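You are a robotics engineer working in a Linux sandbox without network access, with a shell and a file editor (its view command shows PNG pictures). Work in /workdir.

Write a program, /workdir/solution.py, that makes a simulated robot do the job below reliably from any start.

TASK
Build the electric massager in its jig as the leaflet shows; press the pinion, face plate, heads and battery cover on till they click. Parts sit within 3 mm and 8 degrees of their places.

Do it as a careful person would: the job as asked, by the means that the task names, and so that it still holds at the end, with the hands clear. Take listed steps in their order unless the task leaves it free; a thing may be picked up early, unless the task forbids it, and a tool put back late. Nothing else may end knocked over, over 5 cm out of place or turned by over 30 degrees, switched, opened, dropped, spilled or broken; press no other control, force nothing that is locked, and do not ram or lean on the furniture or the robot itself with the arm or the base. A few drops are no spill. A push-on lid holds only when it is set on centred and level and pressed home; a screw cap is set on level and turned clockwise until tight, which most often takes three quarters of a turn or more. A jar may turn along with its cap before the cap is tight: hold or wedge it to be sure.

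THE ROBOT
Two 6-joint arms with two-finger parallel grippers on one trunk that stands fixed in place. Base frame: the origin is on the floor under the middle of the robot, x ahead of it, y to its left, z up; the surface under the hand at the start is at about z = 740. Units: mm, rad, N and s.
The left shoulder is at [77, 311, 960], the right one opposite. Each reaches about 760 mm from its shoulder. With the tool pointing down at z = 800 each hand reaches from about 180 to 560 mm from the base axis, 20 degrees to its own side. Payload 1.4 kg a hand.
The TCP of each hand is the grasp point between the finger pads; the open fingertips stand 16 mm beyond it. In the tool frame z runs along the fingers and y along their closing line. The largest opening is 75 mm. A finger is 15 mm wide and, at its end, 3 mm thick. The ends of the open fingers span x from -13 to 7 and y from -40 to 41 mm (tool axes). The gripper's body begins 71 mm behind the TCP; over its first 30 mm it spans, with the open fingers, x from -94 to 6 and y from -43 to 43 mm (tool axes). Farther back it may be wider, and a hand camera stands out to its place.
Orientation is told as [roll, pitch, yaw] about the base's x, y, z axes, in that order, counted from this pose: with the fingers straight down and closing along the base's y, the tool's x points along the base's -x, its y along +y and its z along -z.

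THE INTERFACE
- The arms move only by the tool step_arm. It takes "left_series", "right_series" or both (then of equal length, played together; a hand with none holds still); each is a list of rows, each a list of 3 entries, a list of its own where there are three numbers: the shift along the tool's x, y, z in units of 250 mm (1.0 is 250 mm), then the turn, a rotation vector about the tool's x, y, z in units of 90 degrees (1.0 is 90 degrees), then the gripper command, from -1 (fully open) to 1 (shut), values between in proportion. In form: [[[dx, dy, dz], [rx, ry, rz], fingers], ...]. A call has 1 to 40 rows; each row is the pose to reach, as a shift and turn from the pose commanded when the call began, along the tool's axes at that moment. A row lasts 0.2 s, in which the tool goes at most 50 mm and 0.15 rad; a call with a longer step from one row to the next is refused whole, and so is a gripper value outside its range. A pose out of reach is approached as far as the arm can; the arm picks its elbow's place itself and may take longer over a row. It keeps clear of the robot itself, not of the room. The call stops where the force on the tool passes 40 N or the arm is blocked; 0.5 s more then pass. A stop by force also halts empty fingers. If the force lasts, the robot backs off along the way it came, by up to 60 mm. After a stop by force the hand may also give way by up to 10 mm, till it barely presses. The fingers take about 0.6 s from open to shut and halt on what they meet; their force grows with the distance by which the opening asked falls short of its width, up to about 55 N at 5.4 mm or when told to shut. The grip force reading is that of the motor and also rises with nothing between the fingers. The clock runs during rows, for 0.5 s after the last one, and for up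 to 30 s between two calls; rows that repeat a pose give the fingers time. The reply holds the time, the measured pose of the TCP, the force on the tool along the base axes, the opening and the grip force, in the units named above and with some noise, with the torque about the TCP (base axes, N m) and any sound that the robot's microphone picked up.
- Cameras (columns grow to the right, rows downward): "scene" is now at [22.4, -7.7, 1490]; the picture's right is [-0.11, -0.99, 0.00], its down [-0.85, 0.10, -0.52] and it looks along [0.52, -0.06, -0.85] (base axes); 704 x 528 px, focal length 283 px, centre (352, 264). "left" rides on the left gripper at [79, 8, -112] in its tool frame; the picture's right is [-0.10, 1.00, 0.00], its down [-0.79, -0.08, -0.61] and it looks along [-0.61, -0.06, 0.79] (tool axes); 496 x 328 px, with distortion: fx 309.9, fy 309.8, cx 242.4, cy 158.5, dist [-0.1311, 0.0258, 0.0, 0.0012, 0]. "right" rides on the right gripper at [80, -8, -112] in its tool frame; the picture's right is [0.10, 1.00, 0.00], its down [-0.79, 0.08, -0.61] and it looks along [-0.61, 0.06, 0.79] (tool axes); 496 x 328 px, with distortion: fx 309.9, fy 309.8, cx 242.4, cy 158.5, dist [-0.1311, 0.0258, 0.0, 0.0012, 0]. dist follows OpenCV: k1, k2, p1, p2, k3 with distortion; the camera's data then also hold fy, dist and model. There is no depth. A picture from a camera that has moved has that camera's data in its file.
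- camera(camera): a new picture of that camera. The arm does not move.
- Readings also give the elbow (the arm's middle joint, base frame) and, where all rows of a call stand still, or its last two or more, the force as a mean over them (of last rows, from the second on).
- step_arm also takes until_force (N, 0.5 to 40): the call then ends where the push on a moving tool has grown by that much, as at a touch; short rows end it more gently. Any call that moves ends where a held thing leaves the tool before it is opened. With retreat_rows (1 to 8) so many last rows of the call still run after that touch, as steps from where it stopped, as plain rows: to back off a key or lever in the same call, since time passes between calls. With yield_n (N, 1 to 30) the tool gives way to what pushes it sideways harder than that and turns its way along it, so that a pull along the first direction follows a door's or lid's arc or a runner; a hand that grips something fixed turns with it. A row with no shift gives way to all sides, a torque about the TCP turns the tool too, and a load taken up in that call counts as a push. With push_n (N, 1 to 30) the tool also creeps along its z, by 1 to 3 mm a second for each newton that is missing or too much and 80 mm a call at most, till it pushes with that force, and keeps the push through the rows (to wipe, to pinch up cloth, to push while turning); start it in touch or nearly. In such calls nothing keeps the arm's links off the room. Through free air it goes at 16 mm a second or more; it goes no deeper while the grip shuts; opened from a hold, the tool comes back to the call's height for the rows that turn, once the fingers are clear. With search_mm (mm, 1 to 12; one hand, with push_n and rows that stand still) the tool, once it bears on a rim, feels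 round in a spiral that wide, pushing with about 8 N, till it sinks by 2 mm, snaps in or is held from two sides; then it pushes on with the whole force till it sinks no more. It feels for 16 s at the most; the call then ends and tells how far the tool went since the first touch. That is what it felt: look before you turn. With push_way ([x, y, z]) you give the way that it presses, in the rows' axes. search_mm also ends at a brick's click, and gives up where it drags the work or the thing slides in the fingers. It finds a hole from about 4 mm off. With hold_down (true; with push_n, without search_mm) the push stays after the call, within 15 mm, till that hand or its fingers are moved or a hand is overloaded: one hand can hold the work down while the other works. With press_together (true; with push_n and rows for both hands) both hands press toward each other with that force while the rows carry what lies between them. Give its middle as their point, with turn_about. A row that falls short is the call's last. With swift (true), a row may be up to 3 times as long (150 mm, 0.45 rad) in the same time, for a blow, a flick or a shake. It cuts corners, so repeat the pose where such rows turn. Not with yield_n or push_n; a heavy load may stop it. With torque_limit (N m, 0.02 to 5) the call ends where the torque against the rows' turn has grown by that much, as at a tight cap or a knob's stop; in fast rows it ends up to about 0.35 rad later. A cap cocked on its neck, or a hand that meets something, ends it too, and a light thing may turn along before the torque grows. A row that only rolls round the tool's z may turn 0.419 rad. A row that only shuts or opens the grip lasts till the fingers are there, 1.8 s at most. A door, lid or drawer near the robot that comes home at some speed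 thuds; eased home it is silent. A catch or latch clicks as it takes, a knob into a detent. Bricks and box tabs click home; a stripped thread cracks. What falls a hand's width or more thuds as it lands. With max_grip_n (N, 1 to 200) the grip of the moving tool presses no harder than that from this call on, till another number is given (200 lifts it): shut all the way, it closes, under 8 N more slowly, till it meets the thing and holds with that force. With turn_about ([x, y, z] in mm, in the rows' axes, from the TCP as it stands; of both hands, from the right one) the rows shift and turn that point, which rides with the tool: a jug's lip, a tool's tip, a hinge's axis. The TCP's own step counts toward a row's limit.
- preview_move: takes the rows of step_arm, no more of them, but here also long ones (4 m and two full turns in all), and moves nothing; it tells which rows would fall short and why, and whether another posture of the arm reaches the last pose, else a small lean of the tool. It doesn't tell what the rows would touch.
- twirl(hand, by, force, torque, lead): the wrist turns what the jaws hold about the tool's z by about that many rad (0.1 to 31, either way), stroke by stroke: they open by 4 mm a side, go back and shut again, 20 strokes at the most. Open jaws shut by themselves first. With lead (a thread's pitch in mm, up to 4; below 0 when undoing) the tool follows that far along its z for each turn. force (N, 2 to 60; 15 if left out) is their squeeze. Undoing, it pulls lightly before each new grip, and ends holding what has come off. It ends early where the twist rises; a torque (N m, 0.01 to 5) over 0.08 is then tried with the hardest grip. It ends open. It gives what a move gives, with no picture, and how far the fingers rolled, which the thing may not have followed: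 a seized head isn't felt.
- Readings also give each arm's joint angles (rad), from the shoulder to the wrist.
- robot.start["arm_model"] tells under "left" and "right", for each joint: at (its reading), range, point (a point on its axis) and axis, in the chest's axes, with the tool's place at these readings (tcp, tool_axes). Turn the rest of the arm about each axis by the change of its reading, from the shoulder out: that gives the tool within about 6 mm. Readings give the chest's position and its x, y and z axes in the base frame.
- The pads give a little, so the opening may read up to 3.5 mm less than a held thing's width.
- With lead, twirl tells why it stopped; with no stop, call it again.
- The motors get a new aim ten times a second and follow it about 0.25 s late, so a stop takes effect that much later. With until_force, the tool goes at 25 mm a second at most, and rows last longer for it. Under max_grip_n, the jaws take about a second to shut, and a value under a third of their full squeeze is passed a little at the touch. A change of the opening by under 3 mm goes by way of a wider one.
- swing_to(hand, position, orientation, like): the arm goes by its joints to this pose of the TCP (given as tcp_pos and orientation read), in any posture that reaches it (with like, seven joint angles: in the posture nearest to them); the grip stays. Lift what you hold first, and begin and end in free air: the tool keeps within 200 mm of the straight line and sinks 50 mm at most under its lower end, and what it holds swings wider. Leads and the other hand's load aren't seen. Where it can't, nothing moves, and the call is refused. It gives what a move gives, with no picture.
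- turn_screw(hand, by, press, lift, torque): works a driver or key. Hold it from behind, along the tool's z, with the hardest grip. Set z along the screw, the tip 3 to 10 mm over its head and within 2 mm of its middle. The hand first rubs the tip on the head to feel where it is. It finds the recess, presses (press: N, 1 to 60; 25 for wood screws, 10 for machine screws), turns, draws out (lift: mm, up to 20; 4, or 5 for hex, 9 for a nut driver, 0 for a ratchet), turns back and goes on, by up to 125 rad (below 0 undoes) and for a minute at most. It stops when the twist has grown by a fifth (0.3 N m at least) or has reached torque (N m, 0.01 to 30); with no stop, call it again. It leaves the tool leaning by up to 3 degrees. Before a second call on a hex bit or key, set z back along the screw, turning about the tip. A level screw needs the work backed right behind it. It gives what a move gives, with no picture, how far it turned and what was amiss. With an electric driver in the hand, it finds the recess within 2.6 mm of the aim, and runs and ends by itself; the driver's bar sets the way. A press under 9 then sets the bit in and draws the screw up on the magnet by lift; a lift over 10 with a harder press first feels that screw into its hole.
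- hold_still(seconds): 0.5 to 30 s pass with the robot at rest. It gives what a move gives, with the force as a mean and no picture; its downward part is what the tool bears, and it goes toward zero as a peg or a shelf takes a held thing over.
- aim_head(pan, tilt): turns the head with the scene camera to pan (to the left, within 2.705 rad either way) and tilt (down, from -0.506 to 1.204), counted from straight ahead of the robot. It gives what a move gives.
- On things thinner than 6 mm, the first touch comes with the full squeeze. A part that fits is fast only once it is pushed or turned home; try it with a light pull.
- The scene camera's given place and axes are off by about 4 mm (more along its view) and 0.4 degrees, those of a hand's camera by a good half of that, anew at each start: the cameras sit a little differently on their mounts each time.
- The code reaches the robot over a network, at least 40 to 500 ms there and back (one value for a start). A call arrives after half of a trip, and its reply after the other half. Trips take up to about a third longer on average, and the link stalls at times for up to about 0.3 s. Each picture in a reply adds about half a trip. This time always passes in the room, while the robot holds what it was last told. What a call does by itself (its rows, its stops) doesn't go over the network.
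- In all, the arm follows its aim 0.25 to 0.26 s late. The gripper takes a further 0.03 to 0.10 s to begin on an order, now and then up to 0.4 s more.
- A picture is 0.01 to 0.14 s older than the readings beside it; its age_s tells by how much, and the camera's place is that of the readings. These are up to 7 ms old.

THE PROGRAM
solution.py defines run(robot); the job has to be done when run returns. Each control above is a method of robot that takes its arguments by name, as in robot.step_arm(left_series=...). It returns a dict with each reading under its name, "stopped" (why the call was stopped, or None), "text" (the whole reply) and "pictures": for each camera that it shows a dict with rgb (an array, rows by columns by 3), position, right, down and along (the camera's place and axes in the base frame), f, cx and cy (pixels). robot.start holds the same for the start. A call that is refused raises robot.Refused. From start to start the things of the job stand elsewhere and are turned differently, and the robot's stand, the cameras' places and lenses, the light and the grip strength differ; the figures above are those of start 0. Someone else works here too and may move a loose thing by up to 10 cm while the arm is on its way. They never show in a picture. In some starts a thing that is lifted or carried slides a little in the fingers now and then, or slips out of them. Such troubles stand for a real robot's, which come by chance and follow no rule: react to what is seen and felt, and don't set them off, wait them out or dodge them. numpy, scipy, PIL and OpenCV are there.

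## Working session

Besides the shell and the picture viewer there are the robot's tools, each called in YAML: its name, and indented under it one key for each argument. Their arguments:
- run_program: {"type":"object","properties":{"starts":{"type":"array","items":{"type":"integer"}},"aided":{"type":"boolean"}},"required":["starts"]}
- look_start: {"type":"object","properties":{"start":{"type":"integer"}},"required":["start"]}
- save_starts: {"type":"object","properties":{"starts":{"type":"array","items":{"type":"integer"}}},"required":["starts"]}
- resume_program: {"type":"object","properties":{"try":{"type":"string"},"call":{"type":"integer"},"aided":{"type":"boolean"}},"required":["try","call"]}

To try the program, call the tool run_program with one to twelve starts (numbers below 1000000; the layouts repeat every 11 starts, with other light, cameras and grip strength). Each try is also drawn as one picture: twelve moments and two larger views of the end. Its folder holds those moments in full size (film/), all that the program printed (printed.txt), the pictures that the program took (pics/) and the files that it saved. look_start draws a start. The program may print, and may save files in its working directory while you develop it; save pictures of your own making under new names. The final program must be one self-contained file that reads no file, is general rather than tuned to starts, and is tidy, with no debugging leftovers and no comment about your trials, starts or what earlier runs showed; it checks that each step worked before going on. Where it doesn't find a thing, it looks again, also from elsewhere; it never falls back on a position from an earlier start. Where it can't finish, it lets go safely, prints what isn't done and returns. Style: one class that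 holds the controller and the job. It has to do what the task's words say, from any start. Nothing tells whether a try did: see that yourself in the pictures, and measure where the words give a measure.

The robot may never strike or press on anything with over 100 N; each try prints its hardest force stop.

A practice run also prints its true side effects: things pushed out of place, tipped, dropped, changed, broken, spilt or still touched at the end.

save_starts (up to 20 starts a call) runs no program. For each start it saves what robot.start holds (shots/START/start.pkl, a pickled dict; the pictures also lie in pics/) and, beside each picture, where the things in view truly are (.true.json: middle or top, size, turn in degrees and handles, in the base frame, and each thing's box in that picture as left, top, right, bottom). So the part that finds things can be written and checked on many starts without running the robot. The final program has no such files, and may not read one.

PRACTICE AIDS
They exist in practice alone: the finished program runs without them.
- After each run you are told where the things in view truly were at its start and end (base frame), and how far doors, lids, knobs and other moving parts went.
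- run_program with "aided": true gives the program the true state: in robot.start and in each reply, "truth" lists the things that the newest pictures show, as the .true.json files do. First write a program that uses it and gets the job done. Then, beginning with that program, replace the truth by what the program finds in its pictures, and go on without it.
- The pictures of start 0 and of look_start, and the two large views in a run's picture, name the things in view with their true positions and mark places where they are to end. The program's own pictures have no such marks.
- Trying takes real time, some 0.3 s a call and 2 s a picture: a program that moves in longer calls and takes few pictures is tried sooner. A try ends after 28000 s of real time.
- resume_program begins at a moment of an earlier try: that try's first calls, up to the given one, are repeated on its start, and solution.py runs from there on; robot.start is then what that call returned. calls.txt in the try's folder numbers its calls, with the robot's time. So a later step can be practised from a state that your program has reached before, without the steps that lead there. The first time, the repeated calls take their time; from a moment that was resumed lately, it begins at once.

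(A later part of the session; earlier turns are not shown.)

```bash
cd /workdir && cat src/e_job.py
```

```text
# ---------------------------------------------------------------- the job

TABLE = 740.0
TRAVEL_HEIGHT = 120.0
HOVER_HEIGHT = 48.0
FULL_GAP = 75.0
PICK_PLAY = 12.0
RELEASE_PLAY = 4.0
LEANS = np.radians([10, 15, 20, 25, 30, 35, 40, 44, 47, 50])
YAWS = np.radians(np.arange(0, 360, 10))
FRICTION = np.array([4, 13, 13, 9, 6, 7]) / 1000


class MassagerBuilder:
    """Finds the jig and the parts, and builds the massager with both arms."""

    def __init__(self, robot):
        self.robot = robot
        self.reply = robot.start
        self.arms = [self.wake(side) for side in ("left", "right")]
        self.jig = None
        self.leaflet = []
        self.things = []
        self.sightings = []
        self.known_room = {}

    def wake(self, side):
        arm = make_arm(self.reply, side)
        tool = tool_reading(self.reply, side)
        arm.errors = np.zeros(21)
        arm.angles = angles_for(arm, tool)
        arm.aim = arm.angles.copy()
        arm.lead = {1: FRICTION.copy(), -1: -FRICTION}
        arm.gap = arm.asked_gap = FULL_GAP
        arm.given_mount = arm.mount = inverse(tool) @ make_view(self.reply["pictures"][side]).frame
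        arm.held = None
        return arm

    def other(self, arm):
        return self.arms[arm is self.arms[0]]

    # ------------------------------------------------------------ moving

    def tool(self, arm):
        return true_tool(arm, arm.angles)

    def play(self, arm, course, **options):
        """Takes the arm through the angles, a row each, aiming past them by what friction holds back."""
        ways, lead, last = np.zeros(6), arm.aim - arm.angles, arm.angles.copy()
        aims = []
        for angles in course:
            moved = np.abs(angles - last) > 0.0007
            ways, last = np.where(moved, np.sign(angles - last), ways), np.where(moved, angles, last)
            wanted = np.where(ways > 0, arm.lead[1], np.where(ways < 0, arm.lead[-1], lead))
            lead = lead + np.clip(wanted - lead, -0.014, 0.014)
            aims.append(angles + lead)
        back = inverse(arm_chain(arm, arm.aim)[-1])
        steps = [back @ arm_chain(arm, aim)[-1] for aim in aims]
        fingers = float(np.clip(1 - 2 * arm.asked_gap / FULL_GAP, -1, 1))
        rows = [[(step[:3, 3] / 250).tolist(), (rotvec(step) / (np.pi / 2)).tolist(), fingers] for step in steps]
        before = arm.angles
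        self.note_reply(self.robot.step_arm(**{arm.side + "_series": rows}, **options))
        complete = not self.reply["stopped"] and "out of reach" not in self.reply["text"]
        if not complete or "push_n" in options:
            arm.aim = arm.angles.copy()
        else:
            arm.aim = aims[-1]
            for way in (1, -1):
                slid = (ways == way) & (way * (arm.angles - before) > 0.004) & (np.abs(arm.aim - arm.angles) < 0.05)
                arm.lead[way] += 0.4 * slid * (arm.aim - arm.angles - arm.lead[way])
        return complete

    def note_reply(self, reply):
        self.reply = reply
        for arm in self.arms:
            arm.angles = angles_for(arm, tool_reading(reply, arm.side))
            arm.gap = reply[arm.side + "_finger_gap"]

    def follow(self, arm, route, pace=30.0, **options):
        """Eases the arm along a route of angles, at up to pace mm a row."""
        route = np.vstack([arm.angles, route])
        fine = np.vstack([np.linspace(a, b, 6)[1:] for a, b in zip(route, route[1:])])
        fine = np.vstack([arm.angles, fine])
        tools = [arm_chain(arm, angles)[-1] for angles in fine]
        steps = np.array([difference(b, a) for a, b in zip(tools, tools[1:])])
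        way = np.r_[0, np.cumsum(np.maximum(np.linalg.norm(steps[:, :3], axis=1), 330 * np.linalg.norm(steps[:, 3:], axis=1)))]
        speeds = np.ones(int(way[-1] / pace) + 4)
        speeds[[0, 1, -2, -1]] = 0.35, 0.7, 0.6, 0.25
        marks = np.cumsum(speeds) / speeds.sum() * way[-1]
        course = np.array([np.interp(marks, way, column) for column in fine.T]).T
        return all(self.play(arm, course[first:first + 40], **options) for first in range(0, len(course), 40))

    def straight(self, arm, start, goal):
        step = difference(goal, start)
        count = int(np.linalg.norm(step[:3]) / 15) + 1
        return angles_to_read(arm, np.array([nudged(start, step * (k + 1) / count) for k in range(count)]))

    def glide(self, arm, goal, pace=12.0, **options):
        return self.follow(arm, self.straight(arm, self.tool(arm), goal), pace, **options)

    def aloft(self, arm, tool):
        """The tool frame raised to the height for travel, and drawn in as far as the arm needs."""
        lowest = carry(tool, FINGER_APEX)[2] if arm.held is None else (tool @ arm.held.in_tool)[2, 3]
        lifted = raised(tool, max(0.0, TABLE + TRAVEL_HEIGHT - lowest))
        inward = unit((arm.base - tool[:3, 3]) * [1, 1, 0])
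        options = np.array([pose(inward * way) @ lifted for way in range(0, 80, 5)])
        return options[np.argmax(np.minimum(ease_of(arm, options), 0.25))]

    def travel(self, arm, goal):
        """Goes up, over and down to the goal."""
        here = self.tool(arm)
        over = self.aloft(arm, goal)
        route = np.vstack([self.straight(arm, here, self.aloft(arm, here)), angles_to_read(arm, over),
                           self.straight(arm, over, goal)])
        return self.follow(arm, route)

    def set_gap(self, arm, gap):
        arm.asked_gap = gap
        self.play(arm, [arm.angles] * 2)

    def park(self, arm):
        outward = np.sign(arm.base[1])
        arm.asked_gap = FULL_GAP
        self.travel(arm, pose(arm.base + [215, 150 * outward, -50], leaning(0.3 * outward, 0.2)))

    # ------------------------------------------------------------ seeing

    def bodies(self, but=None, bulk=False):
        """The frames and solids of all that stands on the table."""
        standing = [(thing.frame, thing.part.bulk if bulk else thing.part.shape.solids)
                    for thing in self.things if thing is not but and all(thing is not arm.held for arm in self.arms)]
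        return standing + ([] if self.jig is None else [(self.jig, JIG.solids)]) + self.leaflet

    def look(self, arm):
        """A picture of the arm's camera, placed by what is known of the arm's errors."""
        view = make_view(self.robot.camera(camera=arm.side)["pictures"][arm.side])
        view.arm, view.gap = arm, arm.gap
        view.angles = angles_for(arm, view.frame @ inverse(arm.given_mount))
        self.place_view(view, true_tool(arm, view.angles))
        return view

    def place_view(self, view, tool):
        arm, other = view.arm, self.other(view.arm)
        view.tool, view.frame = tool, tool @ arm.mount
        view.blockers = [(tool, hand_solids(view.gap + 2 * (arm.held is not None)), 1.2),
                         (self.tool(other), hand_solids(other.gap), 2.5)]

    def with_things(self, view, but=None):
        """The view with the things that may hide another, and the jig unless it is the one sought."""
        bodies = [(frame, solids, 0.3) for frame, solids in self.bodies(but) if solids is not JIG.solids or but is not JIG]
        bodies += [(self.tool(arm) @ arm.held.in_tool, arm.held.part.shape.solids, 2.0)
                   for arm in self.arms if arm.held not in (None, but)]
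        return Record(**{**vars(view), "blockers": view.blockers + bodies})

    def assembly(self):
        """The jig's shape, with the face plate's edges once it is on."""
        for thing in self.things:
            if thing.part is PLATE and thing.seat is not None:
                within = inverse(self.jig) @ thing.frame
                return shape(lambda eye: np.vstack([JIG.edges(eye), moved_edges(PLATE.shape.edges(carry(inverse(within), eye)), within)]),
                             JIG.solids + [cylinder(47, 59, within[2, 3] + 7.8), cylinder(7.9, 59, within[2, 3] + 18.7)]), thing
        return JIG, None

    def sight_jig(self, view, reach=14, slack=1.0):
        """Fits the jig in a view and moves the view to where that puts it. Gives the fit or None."""
        form, plate = self.assembly()
        seen = self.with_things(view, JIG)
        seen.blockers = [blocker for blocker in seen.blockers if plate is None or blocker[0] is not plate.frame]
        found = locate(form, seen, self.jig, reach, trust_of(*[4 * slack] * 3, *[0.7 * slack] * 3), slack=slack)
        if found.match < 0.4 or found.count < 100:
            return None
        found.in_tool = inverse(view.tool) @ found.frame
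        self.place_view(view, self.jig @ inverse(found.in_tool))
        return found

    # ------------------------------------------------------------ calibrating

    def viewpoints(self, arm, target, distances, leans, swings, rolls=(0.0,), row=-0.28):
        """Tool frames from which the camera has the target just below the fingertips."""
        heading = np.arctan2(*(target - arm.base)[1::-1])
        frames = []
        for distance, lean, swing, roll in itertools.product(distances, leans, swings, rolls):
            axes = turn(Z * (heading + swing)) @ turn(X * roll) @ leaning(0, lean)
            frames.append(pose(target - axes @ carry(arm.mount, unit(np.array([0, row, 1])) * distance), axes))
        return np.array(frames)

    def calibrate(self, arm):
        """Looks at the jig from several postures to learn the arm's errors and its camera's mount."""
        target = carry(self.jig, [0, -20, 40])
        options = self.viewpoints(arm, target, (250, 300, 350, 400), np.radians([5, 15, 25, 35]),
                                  (-0.7, -0.35, 0, 0.35, 0.7), (-0.3, 0, 0.3))
        options = options[(ease_of(arm, options) > 0.7) & (options[:, 2, 3] > TABLE + 135) & (options[:, 0, 3] < target[0])]
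        angles = angles_to_read(arm, options)
        choice = np.argmin(np.abs(angles[:, 4:]).sum(1) + np.abs(options[:, 2, 3] - TABLE - 185) / 50)
        views, tried = [], []
        while len(views) < 6 and len(tried) < 12:
            tried.append(choice)
            arm.asked_gap = (FULL_GAP, 25.0, 50.0)[len(views) % 3]
            self.travel(arm, options[choice])
            view = self.look(arm)
            found = self.sight_jig(view, *((50, 8.0) if len(views) < 2 else (25, 3.0)))
            if found:
                views.append(view)
                self.sightings.append(Record(arm=arm, angles=view.angles, in_camera=inverse(arm.mount) @ found.in_tool,
                                             information=found.information))
                self.solve_errors()
            spread = np.linalg.norm((angles[:, None] - angles[tried]) * [2, 1.5, 1, 1, 1.5, 1], axis=-1)
            choice = np.argmax(spread.min(1))
        if len(views) < 3:
            return False
        arm.mount = inverse(fit_fingers(views, arm.mount)) @ arm.mount
        self.solve_errors()
        return True

    def solve_errors(self):
        """Fits both arms' errors and the jig's place to all sightings of the jig."""
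        floor = np.linalg.inv(trust_of(0.7, 0.7, 0.7, 0.15, 0.15, 0.15))
        level = np.eye(6)[:, [0, 1, 5]]
        for _ in range(3):
            trust = block_diag(*map(error_trust, self.arms), level.T @ trust_of(5, 5, 5, 1, 1, 1) @ level)
            pull = trust @ np.r_[-self.arms[0].errors, -self.arms[1].errors, level.T @ difference(self.jig_from_scene, self.jig)]
            for sighting in self.sightings:
                arm = sighting.arm
                seen = true_tool(arm, sighting.angles) @ arm.mount @ sighting.in_camera
                rates = np.zeros((6, 45))
                first = 21 * self.arms.index(arm)
                rates[:, first:first + 21], rates[:, 42:] = error_rates(arm, sighting.angles, seen[:3, 3]), -level
                miss = difference(self.jig, seen)
                weight = np.linalg.inv(floor + np.linalg.inv(sighting.information + 1e-6 * np.eye(6)))
                if len(self.sightings) > 4 and sighting.in_camera is not self.sightings[-1].in_camera:
                    weight = weight / (1 + miss @ weight @ miss / 60)
                trust, pull = trust + rates.T @ weight @ rates, pull + rates.T @ weight @ miss
            step = np.linalg.solve(trust, pull)
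            self.arms[0].errors, self.arms[1].errors = self.arms[0].errors + step[:21], self.arms[1].errors + step[21:42]
            self.jig = nudged(self.jig, level @ step[42:])

    # ------------------------------------------------------------ planning

    def room(self, points, but=None):
        """How far the points are from the table and all that stands on it, up to 30 mm."""
        least = min(30.0, points[:, 2].min() - TABLE + 3)
        for frame, solids in self.bodies(but, bulk=True):
            local = carry(inverse(frame), points)
            local = local[clearance(local, [bounds_of(solids)]) < least]
            if len(local):
                least = min(least, clearance(local, solids).min())
        return least

    def hand_room(self, arm, tool, gap, but):
        """The room round the hand at this frame and on its way down to it."""
        key = (arm.side, gap, *tool[:3].round(2).ravel())
        if key not in self.known_room:
            fingers, body = carry(tool, finger_points(gap)), carry(tool, body_points(arm.mount))
            fingers = np.vstack([fingers, fingers[::3] + 8 * Z, fingers[1::3] + 25 * Z])
            self.known_room[key] = min(self.room(fingers, but), self.room(body, but) / 2)
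        return self.known_room[key]

    def best_transfer(self, thing, source, goal, seated):
        """The best way to take a thing from one frame to another, or None."""
        part = thing.part
        grasps = [(hold, lean, ahead, grasp_frame(hold, yaw, lean, ahead)) for hold in part.grips
                  for yaw in (YAWS if hold.yaw is None else (hold.yaw, hold.yaw + np.pi)) for lean in LEANS for ahead in hold.ahead]
        frames = np.array([grasp[-1] for grasp in grasps])
        taste = np.array([-0.6 * abs(lean - 0.4) - 8 * max(0, lean - 0.55) ** 2 - 0.01 * abs(ahead) for _, lean, ahead, _ in grasps])
        if not part.symmetry:
            source, goal = upright(source[:3, 3]), upright(goal[:3, 3])
        goals = np.array([goal @ upright(0 * Z, yaw) for yaw in (np.arange(0, 6.2, part.symmetry) if part.symmetry else YAWS)])
        picks = np.array([ease_of(arm, source @ frames) for arm in self.arms])[:, None]
        places = np.array([ease_of(arm, goals[:, None] @ frames) for arm in self.arms])
        hopes = np.where((picks > 0) & (places > 0), np.sqrt(np.abs(picks)) + (1 + seated) * np.sqrt(np.abs(places)) + taste, -9)
        best = None
        for index in np.argsort(-hopes, axis=None)[:(hopes > -9).sum()]:
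            which, end, number = np.unravel_index(index, hopes.shape)
            if best and best.merit >= hopes[which, end, number] - 0.02:
                break
            arm, (hold, lean, _, grasp) = self.arms[which], grasps[number]
            at_goal = self.hand_room(arm, goals[end] @ grasp, hold.width + RELEASE_PLAY, thing)
            if at_goal < 0:
                continue
            at_source = self.hand_room(arm, source @ grasp, hold.width + PICK_PLAY, thing)
            merit = hopes[which, end, number] - 0.3 * (max(0, 4 - at_goal) + max(0, 4 - at_source))
            if at_source > 0.5 and (best is None or merit > best.merit):
                best = Record(arm=arm, hold=hold, lean=lean, grasp=grasp, source=source, goal=goals[end], merit=merit,
                              ease=(picks[which, 0, number], places[which, end, number]), room=(at_source, at_goal))
        return best

    # ------------------------------------------------------------ picking

    def sight(self, thing, view, frame, reach):
        """Fits a thing that stands on the table near the frame."""
        form = thing.part.shape
        yaws = np.arange(4) * form.period / 4 if 0 < form.period < 1 else (0.0,)
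        found = locate(form, self.with_things(view, thing), frame, reach, trust_of(8, 8, 3, 0.5, 0.5, 6), yaws)
        return found if found.match > 0.3 else None

    def grasp_at(self, plan, frame):
        yaw = yaw_of(plan.source)
        if plan.part.symmetry:
            yaw += wrapped(yaw_of(frame) - yaw, plan.part.symmetry)
        return upright(frame[:3, 3], yaw) @ plan.grasp

    def pick(self, thing, plan):
        arm, hold = plan.arm, plan.hold
        plan.part = thing.part
        goal = plan.source @ plan.grasp
        arm.asked_gap = hold.width + PICK_PLAY
        self.travel(arm, raised(goal, max(25.0, HOVER_HEIGHT - hold.low)))
        found = self.sight(thing, self.look(arm), thing.frame, 25)
        if not found:
            return False
        thing.frame = found.frame
        for attempt in range(4):
            goal = self.grasp_at(plan, thing.frame)
            self.glide(arm, goal)
            view = self.look(arm)
            found = self.sight(thing, view, thing.frame, 8)
            if not found:
                return False
            thing.frame = found.frame
            miss = difference(self.grasp_at(plan, thing.frame), view.tool)
            across = miss[:3] @ view.tool[:3, 1]
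            self.trace("grasp miss", miss, found.match)
            if abs(across) < 2.0 and abs(miss[2]) < 1.2 and np.linalg.norm(miss[:2] - across * view.tool[:2, 1]) < 2.0:
                break
        self.set_gap(arm, 0.0)
        self.trace("gripped", arm.gap, self.reply[arm.side + "_grasp_force"])
        if abs(arm.gap - hold.width) > 4.5:
            return False
        thing.in_tool = inverse(view.tool) @ thing.frame
        thing.in_tool[1, 3] = 0.0
        arm.held = thing
        return True

    # ------------------------------------------------------------ placing

    def watch(self, arm, work, target):
        """Puts the arm's camera where it sees the target from the side of the other hand's frame."""
        worker = self.other(arm)
        options = self.viewpoints(arm, target, (215, 245, 280, 320), np.radians([0, 10, 20, 30]),
                                  np.linspace(-1.0, 1.0, 11), row=-0.25)
        eyes, own = (options @ arm.mount)[:, :3, 3] - target, (work @ worker.mount)[:3, 3] - target
        apart = np.linalg.norm(np.cross(unit(eyes), unit(own)), axis=1)
        ease = ease_of(arm, options)
        merit = np.minimum(apart, 0.85) * 2 - np.linalg.norm(eyes, axis=1) / 250 + 0.3 * ease - np.abs(unit(eyes)[:, 2] - 0.6)
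        taken = carry(work, np.vstack([finger_points(30.0)[::12], body_points(worker.mount)]))
        taken = np.vstack([taken, taken + 70 * Z])
        hand = np.vstack([finger_points(FULL_GAP)[::12], body_points(arm.mount)])
        for index in np.argsort(-merit):
            points = carry(options[index], hand)
            if ease[index] > 0.3 and self.room(points) > 20 and cdist(points, taken).min() > 45:
                arm.asked_gap = FULL_GAP
                return self.travel(arm, options[index])
        return False

    def measure_held(self, arm, watched):
        """Where the held thing is against the jig, from the arm's own camera and the other's."""
        thing, views = arm.held, []
        own = self.look(arm)
        jig = self.sight_jig(own)
        if not jig:
            return None
        views.append(own)
        if watched:
            side = self.look(self.other(arm))
            side.blockers[1] = (own.tool, *side.blockers[1][1:])
            if self.sight_jig(side):
                side.blockers[1] = (own.tool, hand_solids(arm.gap + 2), 1.0)
                views.append(side)
        views = [self.with_things(view, thing) for view in views]
        form, prior, trust = thing.part.shape, own.tool @ thing.in_tool, trust_of(3, 3, 3, 0.7, 0.7, 5)
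        yaws = np.arange(4) * form.period / 4 if 0 < form.period < 1 else (0.0,)
        first = locate(form, views[0], prior, 8, trust, yaws)
        found = fit(form, views, first.frame, first.frame, trust, (3, 2.5, 2, 1.5, 1.2, 0.9, 0.7, 0.7))
        self.trace("held", jig.match, first.match, found.match, len(views), difference(first.frame, found.frame), difference(found.frame, prior), views=views, found=found, form=form)
        if found.match < 0.25:
            return None
        thing.in_tool = inverse(own.tool) @ found.frame
        return found.frame

    def goal_for(self, part, seat, frame):
        """The seat, turned as near to the frame as the part's symmetry allows."""
        twist = yaw_of(frame) - yaw_of(seat)
        return seat @ upright(0 * Z, twist - wrapped(twist, part.symmetry) if part.symmetry else twist)

    def shift_held(self, arm, frame, goal, pace=6.0, **options):
        """Moves the hand so that the thing it holds goes from the frame to the goal."""
        return self.glide(arm, self.tool(arm) @ arm.held.in_tool @ inverse(frame) @ goal @ inverse(arm.held.in_tool), pace, **options)

    def push(self, arm, force, rows=3, **options):
        way = self.tool(arm)[:3, :3].T @ -Z
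        return self.play(arm, [arm.angles] * rows, push_n=force, push_way=way.tolist(), **options)

    def insert(self, plan, seat):
        arm, thing = plan.arm, plan.arm.held
        part = thing.part
        work = plan.goal @ plan.grasp
        seat = self.goal_for(part, seat, work @ thing.in_tool)
        self.travel(arm, raised(seat, part.entry + 12) @ inverse(thing.in_tool))
        watched = self.watch(self.other(arm), raised(work, part.entry), carry(seat, [0, 0, part.entry + 5]))
        for attempt in range(6):
            frame = self.measure_held(arm, watched)
            if frame is None:
                return False
            seat = self.goal_for(part, seat, frame)
            miss = difference(seat, frame)
            self.trace("align", miss)
            if attempt and np.linalg.norm(miss[:2]) < 0.6:
                break
            self.shift_held(arm, frame, raised(seat, part.entry + 3))
        offset = frame @ inverse(self.tool(arm) @ thing.in_tool)

        def now():
            return offset @ self.tool(arm) @ thing.in_tool

        def report(word):
            self.trace(word, difference(now(), seat), self.reply[arm.side + "_contact_force"], self.reply["stopped"], arm.gap, text=True)

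        self.shift_held(arm, frame, pose(Z * (seat[2, 3] - 2 - frame[2, 3])) @ frame, 4.0, until_force=10)
        report("lowered")
        if now()[2, 3] - seat[2, 3] > part.entry - 2.5:
            self.push(arm, 10, search_mm=3)
            report("searched")
        self.push(arm, 25 if part.pressed else 8, 8)
        report("pushed")
        frame = self.measure_held(arm, watched)
        if frame is not None:
            self.trace("seen at", difference(frame, seat))
        thing.frame, thing.seat = frame if frame is not None else now(), seat
        self.set_gap(arm, plan.hold.width + RELEASE_PLAY)
        arm.held = None
        report("opened")
        self.glide(arm, raised(self.tool(arm), 45))
        views = [view for view in (self.look(arm), self.look(self.other(arm))) if self.sight_jig(view)]
        views = [self.with_things(view, thing) for view in views]
        found = fit(part.shape, views, thing.frame, thing.frame, trust_of(3, 3, 3, 2, 2, 5), (4, 3, 2.5, 2, 1.5, 1.2, 0.9, 0.7, 0.7))
        self.trace("rests at", difference(found.frame, seat), found.match, views=views, found=found, form=part.shape)
        thing.frame = found.frame
        return True

    def trace(self, *words, **more):
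        pass

    def install(self, part, seat):
        self.known_room = {}
        loose = [thing for thing in self.things if thing.part is part and thing.seat is None]
        plans = [(self.best_transfer(thing, thing.frame, self.jig @ seat, True), thing) for thing in loose]
        plan, thing = max(plans, key=lambda pair: pair[0].merit if pair[0] else -9)
        if not plan:
            return False
        self.trace("PLAN", part.name, plan.arm.side, plan.hold.width, np.degrees(plan.lean), plan.ease, plan.room)
        self.park(self.other(plan.arm))
        if not self.pick(thing, plan):
            return False
        return self.insert(plan, self.jig @ seat)

    def build(self):
        for arm in self.arms:
            self.park(arm)
        self.find_jig()
        for arm in self.arms:
            self.calibrate(arm)
            self.trace("calibrated", arm.errors[:9] * 57.3, arm.errors[9:12], difference(arm.mount, arm.given_mount), self.jig[:3, 3])
            self.park(arm)
        for part in LEAFLET_ORDER:
            for seat in part.seats:
                if not self.install(part, seat):
                    self.trace("FAILED", part.name)
                    return
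```

View /workdir/runs/008_start7/film.png

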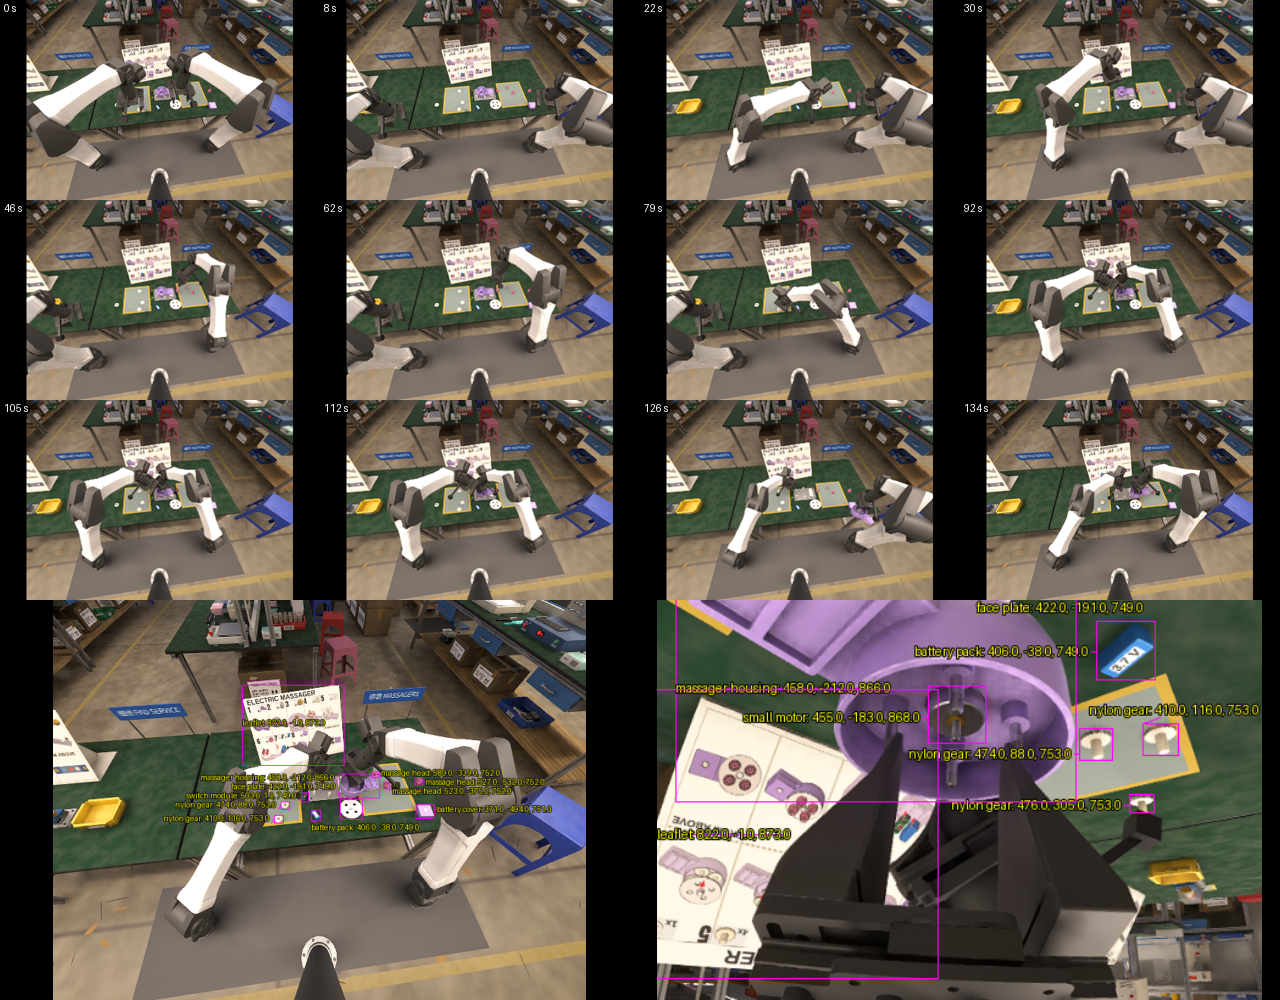

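```bash
cd /workdir && cat src/a_geometry.py
```

```text
import functools
import itertools
from types import SimpleNamespace as Record

import cv2
import numpy as np
from scipy.linalg import block_diag
from scipy.spatial import ConvexHull
from scipy.spatial.distance import cdist
from scipy.spatial.transform import Rotation

# ---------------------------------------------------------------- poses (4x4, mm)

X, Y, Z = np.eye(3)


def turn(vector):
    return cv2.Rodrigues(np.asarray(vector, float))[0]


def rotvec(matrix):
    return Rotation.from_matrix(matrix[:3, :3]).as_rotvec()


def pose(position=(0, 0, 0), rotation=np.eye(3)):
    result = np.eye(4)
    result[:3, :3], result[:3, 3] = rotation, position
    return result


def upright(position, yaw=0.0):
    return pose(position, turn(Z * yaw))


def inverse(frame):
    return pose(-frame[:3, :3].T @ frame[:3, 3], frame[:3, :3].T)


def carry(frame, points):
    return np.asarray(points, float) @ frame[:3, :3].T + frame[:3, 3]


def nudged(frame, step):
    """The frame shifted by step[:3] and turned about its own origin by step[3:]."""
    return pose(frame[:3, 3] + step[:3], turn(step[3:]) @ frame[:3, :3])


def difference(frame, other):
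    """The step that takes other to frame."""
    return np.r_[frame[:3, 3] - other[:3, 3], rotvec(frame[:3, :3] @ other[:3, :3].T)]


def raised(frame, height):
    return pose(Z * height) @ frame


def yaw_of(frame):
    return np.arctan2(frame[1, 0] - frame[0, 1], frame[0, 0] + frame[1, 1])


def tilt_of(frame):
    return np.arccos(np.clip(frame[2, 2], -1, 1))


def wrapped(angle, period=2 * np.pi):
    return (angle + period / 2) % period - period / 2


def unit(vectors):
    return vectors / np.maximum(np.linalg.norm(vectors, axis=-1, keepdims=True), 1e-9)


# ---------------------------------------------------------------- solids


def cylinder(radius, low, high, x=0.0, y=0.0, bore=0.0):
    return Record(planes=np.array([[0, 0, 1, -high], [0, 0, -1, low]], float),
                  radius=radius, bore=bore, centre=np.array([x, y], float),
                  span=np.array([[x - radius, y - radius, low], [x + radius, y + radius, high]], float))


def block(x0, x1, y0, y1, low, high):
    planes = [[1, 0, 0, -x1], [-1, 0, 0, x0], [0, 1, 0, -y1], [0, -1, 0, y0],
              [0, 0, 1, -high], [0, 0, -1, low]]
    return Record(planes=np.array(planes, float), radius=0.0, span=np.array([[x0, y0, low], [x1, y1, high]], float))


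def hull(points):
    return Record(planes=np.unique(ConvexHull(points).equations.round(6), axis=0), radius=0.0,
                  span=np.array([np.min(points, 0), np.max(points, 0)]))


def bounds_of(solids):
    corners = np.vstack([solid.span for solid in solids])
    return block(*np.array([corners.min(0), corners.max(0)]).T.ravel())


def round_span(start, way, centre, radius):
    """Where the rays start + t * way enter and leave an endless upright cylinder."""
    offset, flat = start[:, :2] - centre, way[:, :2]
    a = (flat ** 2).sum(1) + 1e-12
    b = (offset * flat).sum(1)
    root = np.sqrt(np.maximum(b * b - a * ((offset ** 2).sum(1) - radius ** 2), 0))
    return (-b - root) / a, (-b + root) / a


def hidden(points, eye, solids, grow):
    """Which points the solids, grown by that much, hide from the eye."""
    way = eye - points
    result = np.zeros(len(points), bool)
    for solid in solids:
        normals = solid.planes[:, :3].T
        rate = way @ normals + 1e-12
        cross = -(points @ normals + solid.planes[:, 3] - grow) / rate
        enter = np.where(rate < 0, cross, 0).max(1).clip(0)
        leave = np.where(rate > 0, cross, 1).min(1).clip(max=1)
        if solid.radius:
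            first, last = round_span(points, way, solid.centre, solid.radius + grow)
            enter, leave = np.maximum(enter, first), np.minimum(leave, last)
            if solid.bore:
                first, last = round_span(points, way, solid.centre, solid.bore - grow)
                leave = np.where((first <= enter) & (last >= leave), enter, leave)
        result |= leave > enter + 1e-6
    return result


def clearance(points, solids):
    """About how far each point is from the nearest solid; below zero inside."""
    result = np.full(points.shape[:-1], np.inf)
    for solid in solids:
        gap = (points @ solid.planes[:, :3].T + solid.planes[:, 3]).max(-1)
        if solid.radius:
            out = np.linalg.norm(points[..., :2] - solid.centre, axis=-1)
            gap = np.maximum(gap, out - solid.radius)
            if solid.bore:
                gap = np.maximum(gap, solid.bore - out)
        result = np.minimum(result, gap)
    return result


# ---------------------------------------------------------------- edges
# An edge sample is a row: point (3), direction along the edge (3), direction across it
# towards its outer side (3), and tone: 1 if the inner side is the brighter, -1 if it is
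# the darker, 0 if either may be.


def samples(points, along, out, tone):
    points = np.asarray(points, float)
    return np.hstack([points, np.broadcast_to(along, points.shape),
                      np.broadcast_to(out, points.shape), np.full((len(points), 1), tone)])


def ring(radius, z, x=0.0, y=0.0, tone=0, spacing=2.0):
    count = max(12, int(2 * np.pi * radius / spacing) // 4 * 4)
    angle = (np.arange(count) + 0.5) * 2 * np.pi / count
    out = np.c_[np.cos(angle), np.sin(angle), 0 * angle]
    return samples(out * radius + [x, y, z], np.cross(Z, out), out, tone)


def line(start, end, out, tone=0, spacing=2.0):
    start, end = np.array(start, float), np.array(end, float)
    count = max(1, round(np.linalg.norm(end - start) / spacing))
    share = (np.arange(count)[:, None] + 0.5) / count
    return samples(start + share * (end - start), unit(end - start), out, tone)


def rectangle(x0, x1, y0, y1, z, corner, tone=0, spacing=2.0):
    return np.vstack(
        [line((x, y0 + corner, z), (x, y1 - corner, z), out, tone, spacing) for x, out in ((x0, -X), (x1, X))]
        + [line((x0 + corner, y, z), (x1 - corner, y, z), out, tone, spacing) for y, out in ((y0, -Y), (y1, Y))])


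def flanks(eye, radius, low, high, x=0.0, y=0.0, tone=0, spacing=1.5):
    """The two outlines of an upright cylinder as seen from the eye."""
    to_eye = np.array([eye[0] - x, eye[1] - y])
    spread = np.arccos(min(1.0, radius / max(np.linalg.norm(to_eye), 1e-6)))
    result = []
    for angle in np.arctan2(to_eye[1], to_eye[0]) + np.array([-spread, spread]):
        out = np.array([np.cos(angle), np.sin(angle), 0])
        foot = out * radius + [x, y, 0]
        result.append(line(foot + Z * low, foot + Z * high, out, tone, spacing))
    return np.vstack(result)


# ---------------------------------------------------------------- pictures


def make_view(picture):
    """A picture with its lens and its camera's frame (x right, y down, z along the view)."""
    axes = np.array([picture["right"], picture["down"], picture["along"]]).T
    rgb = np.asarray(picture["rgb"], np.float32)
    return Record(rgb=rgb, smooth=cv2.GaussianBlur(rgb, (0, 0), 0.7), blockers=[],
                  frame=pose(picture["position"], Rotation.from_matrix(axes).as_matrix()),
                  focal=np.array([picture["f"], picture.get("fy", picture["f"])], float),
                  centre=np.array([picture["cx"], picture["cy"]], float) - 0.5,
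                  lens=np.array(picture.get("dist", np.zeros(5)), float))


def project(view, points):
    """Pixels of points; those behind the camera or far out of its view land far outside."""
    local = (np.asarray(points, float) - view.frame[:3, 3]) @ view.frame[:3, :3]
    depth = np.maximum(local[..., 2], 1e-3)
    x, y = local[..., 0] / depth, local[..., 1] / depth
    k1, k2, p1, p2, k3 = view.lens
    r2 = np.minimum(x * x + y * y, 2.0)
    scale = 1 + r2 * (k1 + r2 * (k2 + r2 * k3))
    xy = np.clip(x * y, -2, 2)
    bent = np.stack([x * scale + 2 * p1 * xy + p2 * (r2 + 2 * np.minimum(x * x, 2)),
                     y * scale + 2 * p2 * xy + p1 * (r2 + 2 * np.minimum(y * y, 2))], -1)
    return np.clip(bent * view.focal + view.centre, -1e4, 1e4)


def in_picture(view, pixels, margin=0.0):
    size = np.array(view.rgb.shape[1::-1]) - 1
    return ((pixels >= margin) & (pixels <= size - margin)).all(-1)


def colours_at(image, pixels):
    flat = pixels.reshape(-1, pixels.shape[-2], 2).astype(np.float32)
    found = cv2.remap(image, flat[..., 0], flat[..., 1], cv2.INTER_LINEAR, borderMode=cv2.BORDER_REPLICATE)
    return found.reshape(pixels.shape[:-1] + image.shape[2:])


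def unblocked(view, points):
    """Which points are in the picture and behind none of the view's blockers."""
    free = in_picture(view, project(view, points), 3)
    for frame, solids, grow in view.blockers:
        back = inverse(frame)
        local, eye = carry(back, points), carry(back, view.frame[:3, 3])
        risk = free & hidden(local, eye, [bounds_of(solids)], grow)
        if risk.any():
            free[risk] = ~hidden(local[risk], eye, solids, grow)
    return free


def visible_edges(view, shape, frame):
    """A shape's edge samples and which of them the view shows."""
    eye = carry(inverse(frame), view.frame[:3, 3])
    edges = shape.edges(eye)
    seen = ~hidden(edges[:, :3], eye, shape.solids, -0.35)
    seen[seen] = unblocked(view, carry(frame, edges[seen, :3]))
    return edges, seen


def edges_in_picture(view, edges, frame):
    """Pixel, direction along and outward direction of each edge sample."""
    points = carry(frame, edges[:, :3])
    pixels = project(view, points)
    along = unit(project(view, points + 0.1 * edges[:, 3:6] @ frame[:3, :3].T) - pixels)
    out = project(view, points + 0.1 * edges[:, 6:9] @ frame[:3, :3].T) - pixels
    across = along[:, ::-1] * [1, -1]
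    return pixels, along, across * np.where((across * out).sum(1) < 0, -1, 1)[:, None]


STRIDE = 0.5


def edge_profiles(view, pixels, along, across, tone, reach):
    """How sharply the colour changes across each sample, every STRIDE px within the reach."""
    steps = np.arange(-round(reach / STRIDE) - 1, round(reach / STRIDE) + 2) * STRIDE
    track = pixels[:, None] + steps[None, :, None] * across[:, None]
    colour = sum(colours_at(view.smooth, track + side * along[:, None]) for side in (-1, 0, 1)) / 3
    slope = (colour[:, :-2] - colour[:, 2:]) / (2 * STRIDE)
    strength = np.sqrt((slope ** 2).mean(-1))
    return strength * np.where(slope.mean(-1) * tone[:, None] < 0, 0.15, 1.0)


def nearest_edges(profiles, spread):
    """For each profile the offset (px) of its best edge, near ones preferred, and its weight."""
    middle = (profiles.shape[1] - 1) // 2
    inner = profiles[:, 1:-1]
    peak = (inner >= profiles[:, :-2]) & (inner > profiles[:, 2:])
    offsets = (np.arange(1, profiles.shape[1] - 1) - middle) * STRIDE
    merit = peak * np.sqrt(inner) * np.exp(-0.5 * (offsets / spread) ** 2)
    best = merit.argmax(1)
    rows = np.arange(len(best))
    before, top, after = (profiles[rows, best + k] for k in range(3))
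    shift = 0.5 * (before - after) / np.minimum(before - 2 * top + after, -1e-6)
    weight = (merit[rows, best] > 0) * top ** 2 / (top ** 2 + 36.0)
    return offsets[best] + np.clip(shift, -1, 1) * STRIDE, weight


def edge_rates(view, edges, frame, across):
    """How far each sample moves across its edge (px) for a step of the frame."""
    points = carry(frame, edges[:, :3])
    pixels = project(view, points)
    push = np.stack([((project(view, points + 0.01 * axis) - pixels) * across).sum(1) for axis in np.eye(3)], 1) * 100
    return np.hstack([push, np.cross(points - frame[:3, 3], push)])


def fit(shape, views, frame, prior, trust, spreads=(2.5, 1.8, 1.2, 0.9, 0.7, 0.7)):
    """Moves the frame till the shape's edges lie on those of the views.

    With no shape, each view has its own. trust is the information matrix of the prior frame. Gives the frame, the share of the
    edges that were found, their number and the information that they hold.
    """
    shown = []
    for view in views:
        edges, seen = visible_edges(view, shape or view.shape, frame)
        if seen.sum() >= 4:
            shown.append((view, edges[seen]))
    if not shown:
        return Record(frame=frame, match=0.0, count=0, information=np.zeros((6, 6)))
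    for spread in spreads:
        rates, offsets, weights = [], [], []
        for view, edges in shown:
            pixels, along, across = edges_in_picture(view, edges, frame)
            offset, weight = nearest_edges(edge_profiles(view, pixels, along, across, edges[:, 9], 2 * spread + 1), spread)
            rates.append(edge_rates(view, edges, frame, across))
            offsets.append(offset)
            weights.append(weight)
        rates, offsets, weights = np.vstack(rates), np.concatenate(offsets), np.concatenate(weights)
        step, pull = np.zeros(6), trust @ difference(prior, frame)
        for _ in range(4):
            agree = weights / (1 + ((offsets - rates @ step) / (0.7 * spread)) ** 2) ** 2
            information = rates.T @ (rates * agree[:, None])
            step = np.linalg.solve(information + trust, rates.T @ (agree * offsets) + pull)
        frame = nudged(frame, step)
    left = offsets - rates @ step
    return Record(frame=frame, match=float(np.mean(weights * np.exp(-0.5 * (left / 0.7) ** 2))),
                  count=len(left), information=information)


def best_shifts(view, shape, frame, reach, count):
    """The frames, shifted across the view by up to reach px, at which the edges match best."""
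    edges, seen = visible_edges(view, shape, frame)
    if seen.sum() < 4:
        return []
    edges = edges[seen][::max(1, seen.sum() // 250)]
    pixels, along, across = edges_in_picture(view, edges, frame)
    steps = np.arange(-round(reach), round(reach) + 1.0)
    shifts = np.stack(np.meshgrid(steps, steps), -1)
    track = pixels[:, None] + shifts.reshape(1, -1, 2)
    slope = colours_at(view.smooth, track - 0.7 * across[:, None]) - colours_at(view.smooth, track + 0.7 * across[:, None])
    strength = (slope ** 2).mean(-1) * np.where(slope.mean(-1) * edges[:, 9:] < 0, 0.02, 1.0)
    score = np.sqrt(strength / (strength + 300.0)).mean(0).reshape(shifts.shape[:2]).astype(np.float32)
    peaks = score >= cv2.dilate(score, np.ones((3, 3)))
    order = np.argsort(-score[peaks])[:count]
    depth = (carry(frame, edges[:, :3].mean(0)) - view.frame[:3, 3]) @ view.frame[:3, 2]
    return [(float(value), pose(view.frame[:3, :2] @ (shift / view.focal * depth)) @ frame)
            for value, shift in zip(score[peaks][order], shifts[peaks][order])]


def trust_of(*deviations):
    """An information matrix from three deviations in mm and three in degrees."""
    return np.diag(1 / (np.array(deviations, float) * np.repeat([1, np.pi / 180], 3)) ** 2)


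def moved_edges(edges, frame):
    return np.hstack([carry(frame, edges[:, :3]), edges[:, 3:6] @ frame[:3, :3].T, edges[:, 6:9] @ frame[:3, :3].T, edges[:, 9:]])


def locate(shape, view, frame, reach, trust, yaws=(0.0,), slack=1.0):
    """The best fit of a shape within reach px of where the frame puts it, at any of these turns."""
    starts = [start for yaw in yaws for start in best_shifts(view, shape, frame @ upright(0 * Z, yaw), reach, 3)]
    starts.sort(key=lambda start: -start[0])
    best = Record(frame=frame, match=0.0, count=0)
    for score, start in starts[:4]:
        if score > 0.85 * starts[0][0] or best.match < 0.4:
            if slack > 1:
                start = fit(shape, [view], start, start, trust, (5, 4, 3, 3, 2.5, 2)).frame
            best = max(best, fit(shape, [view], start, start, trust), key=lambda found: found.match)
    return best
```

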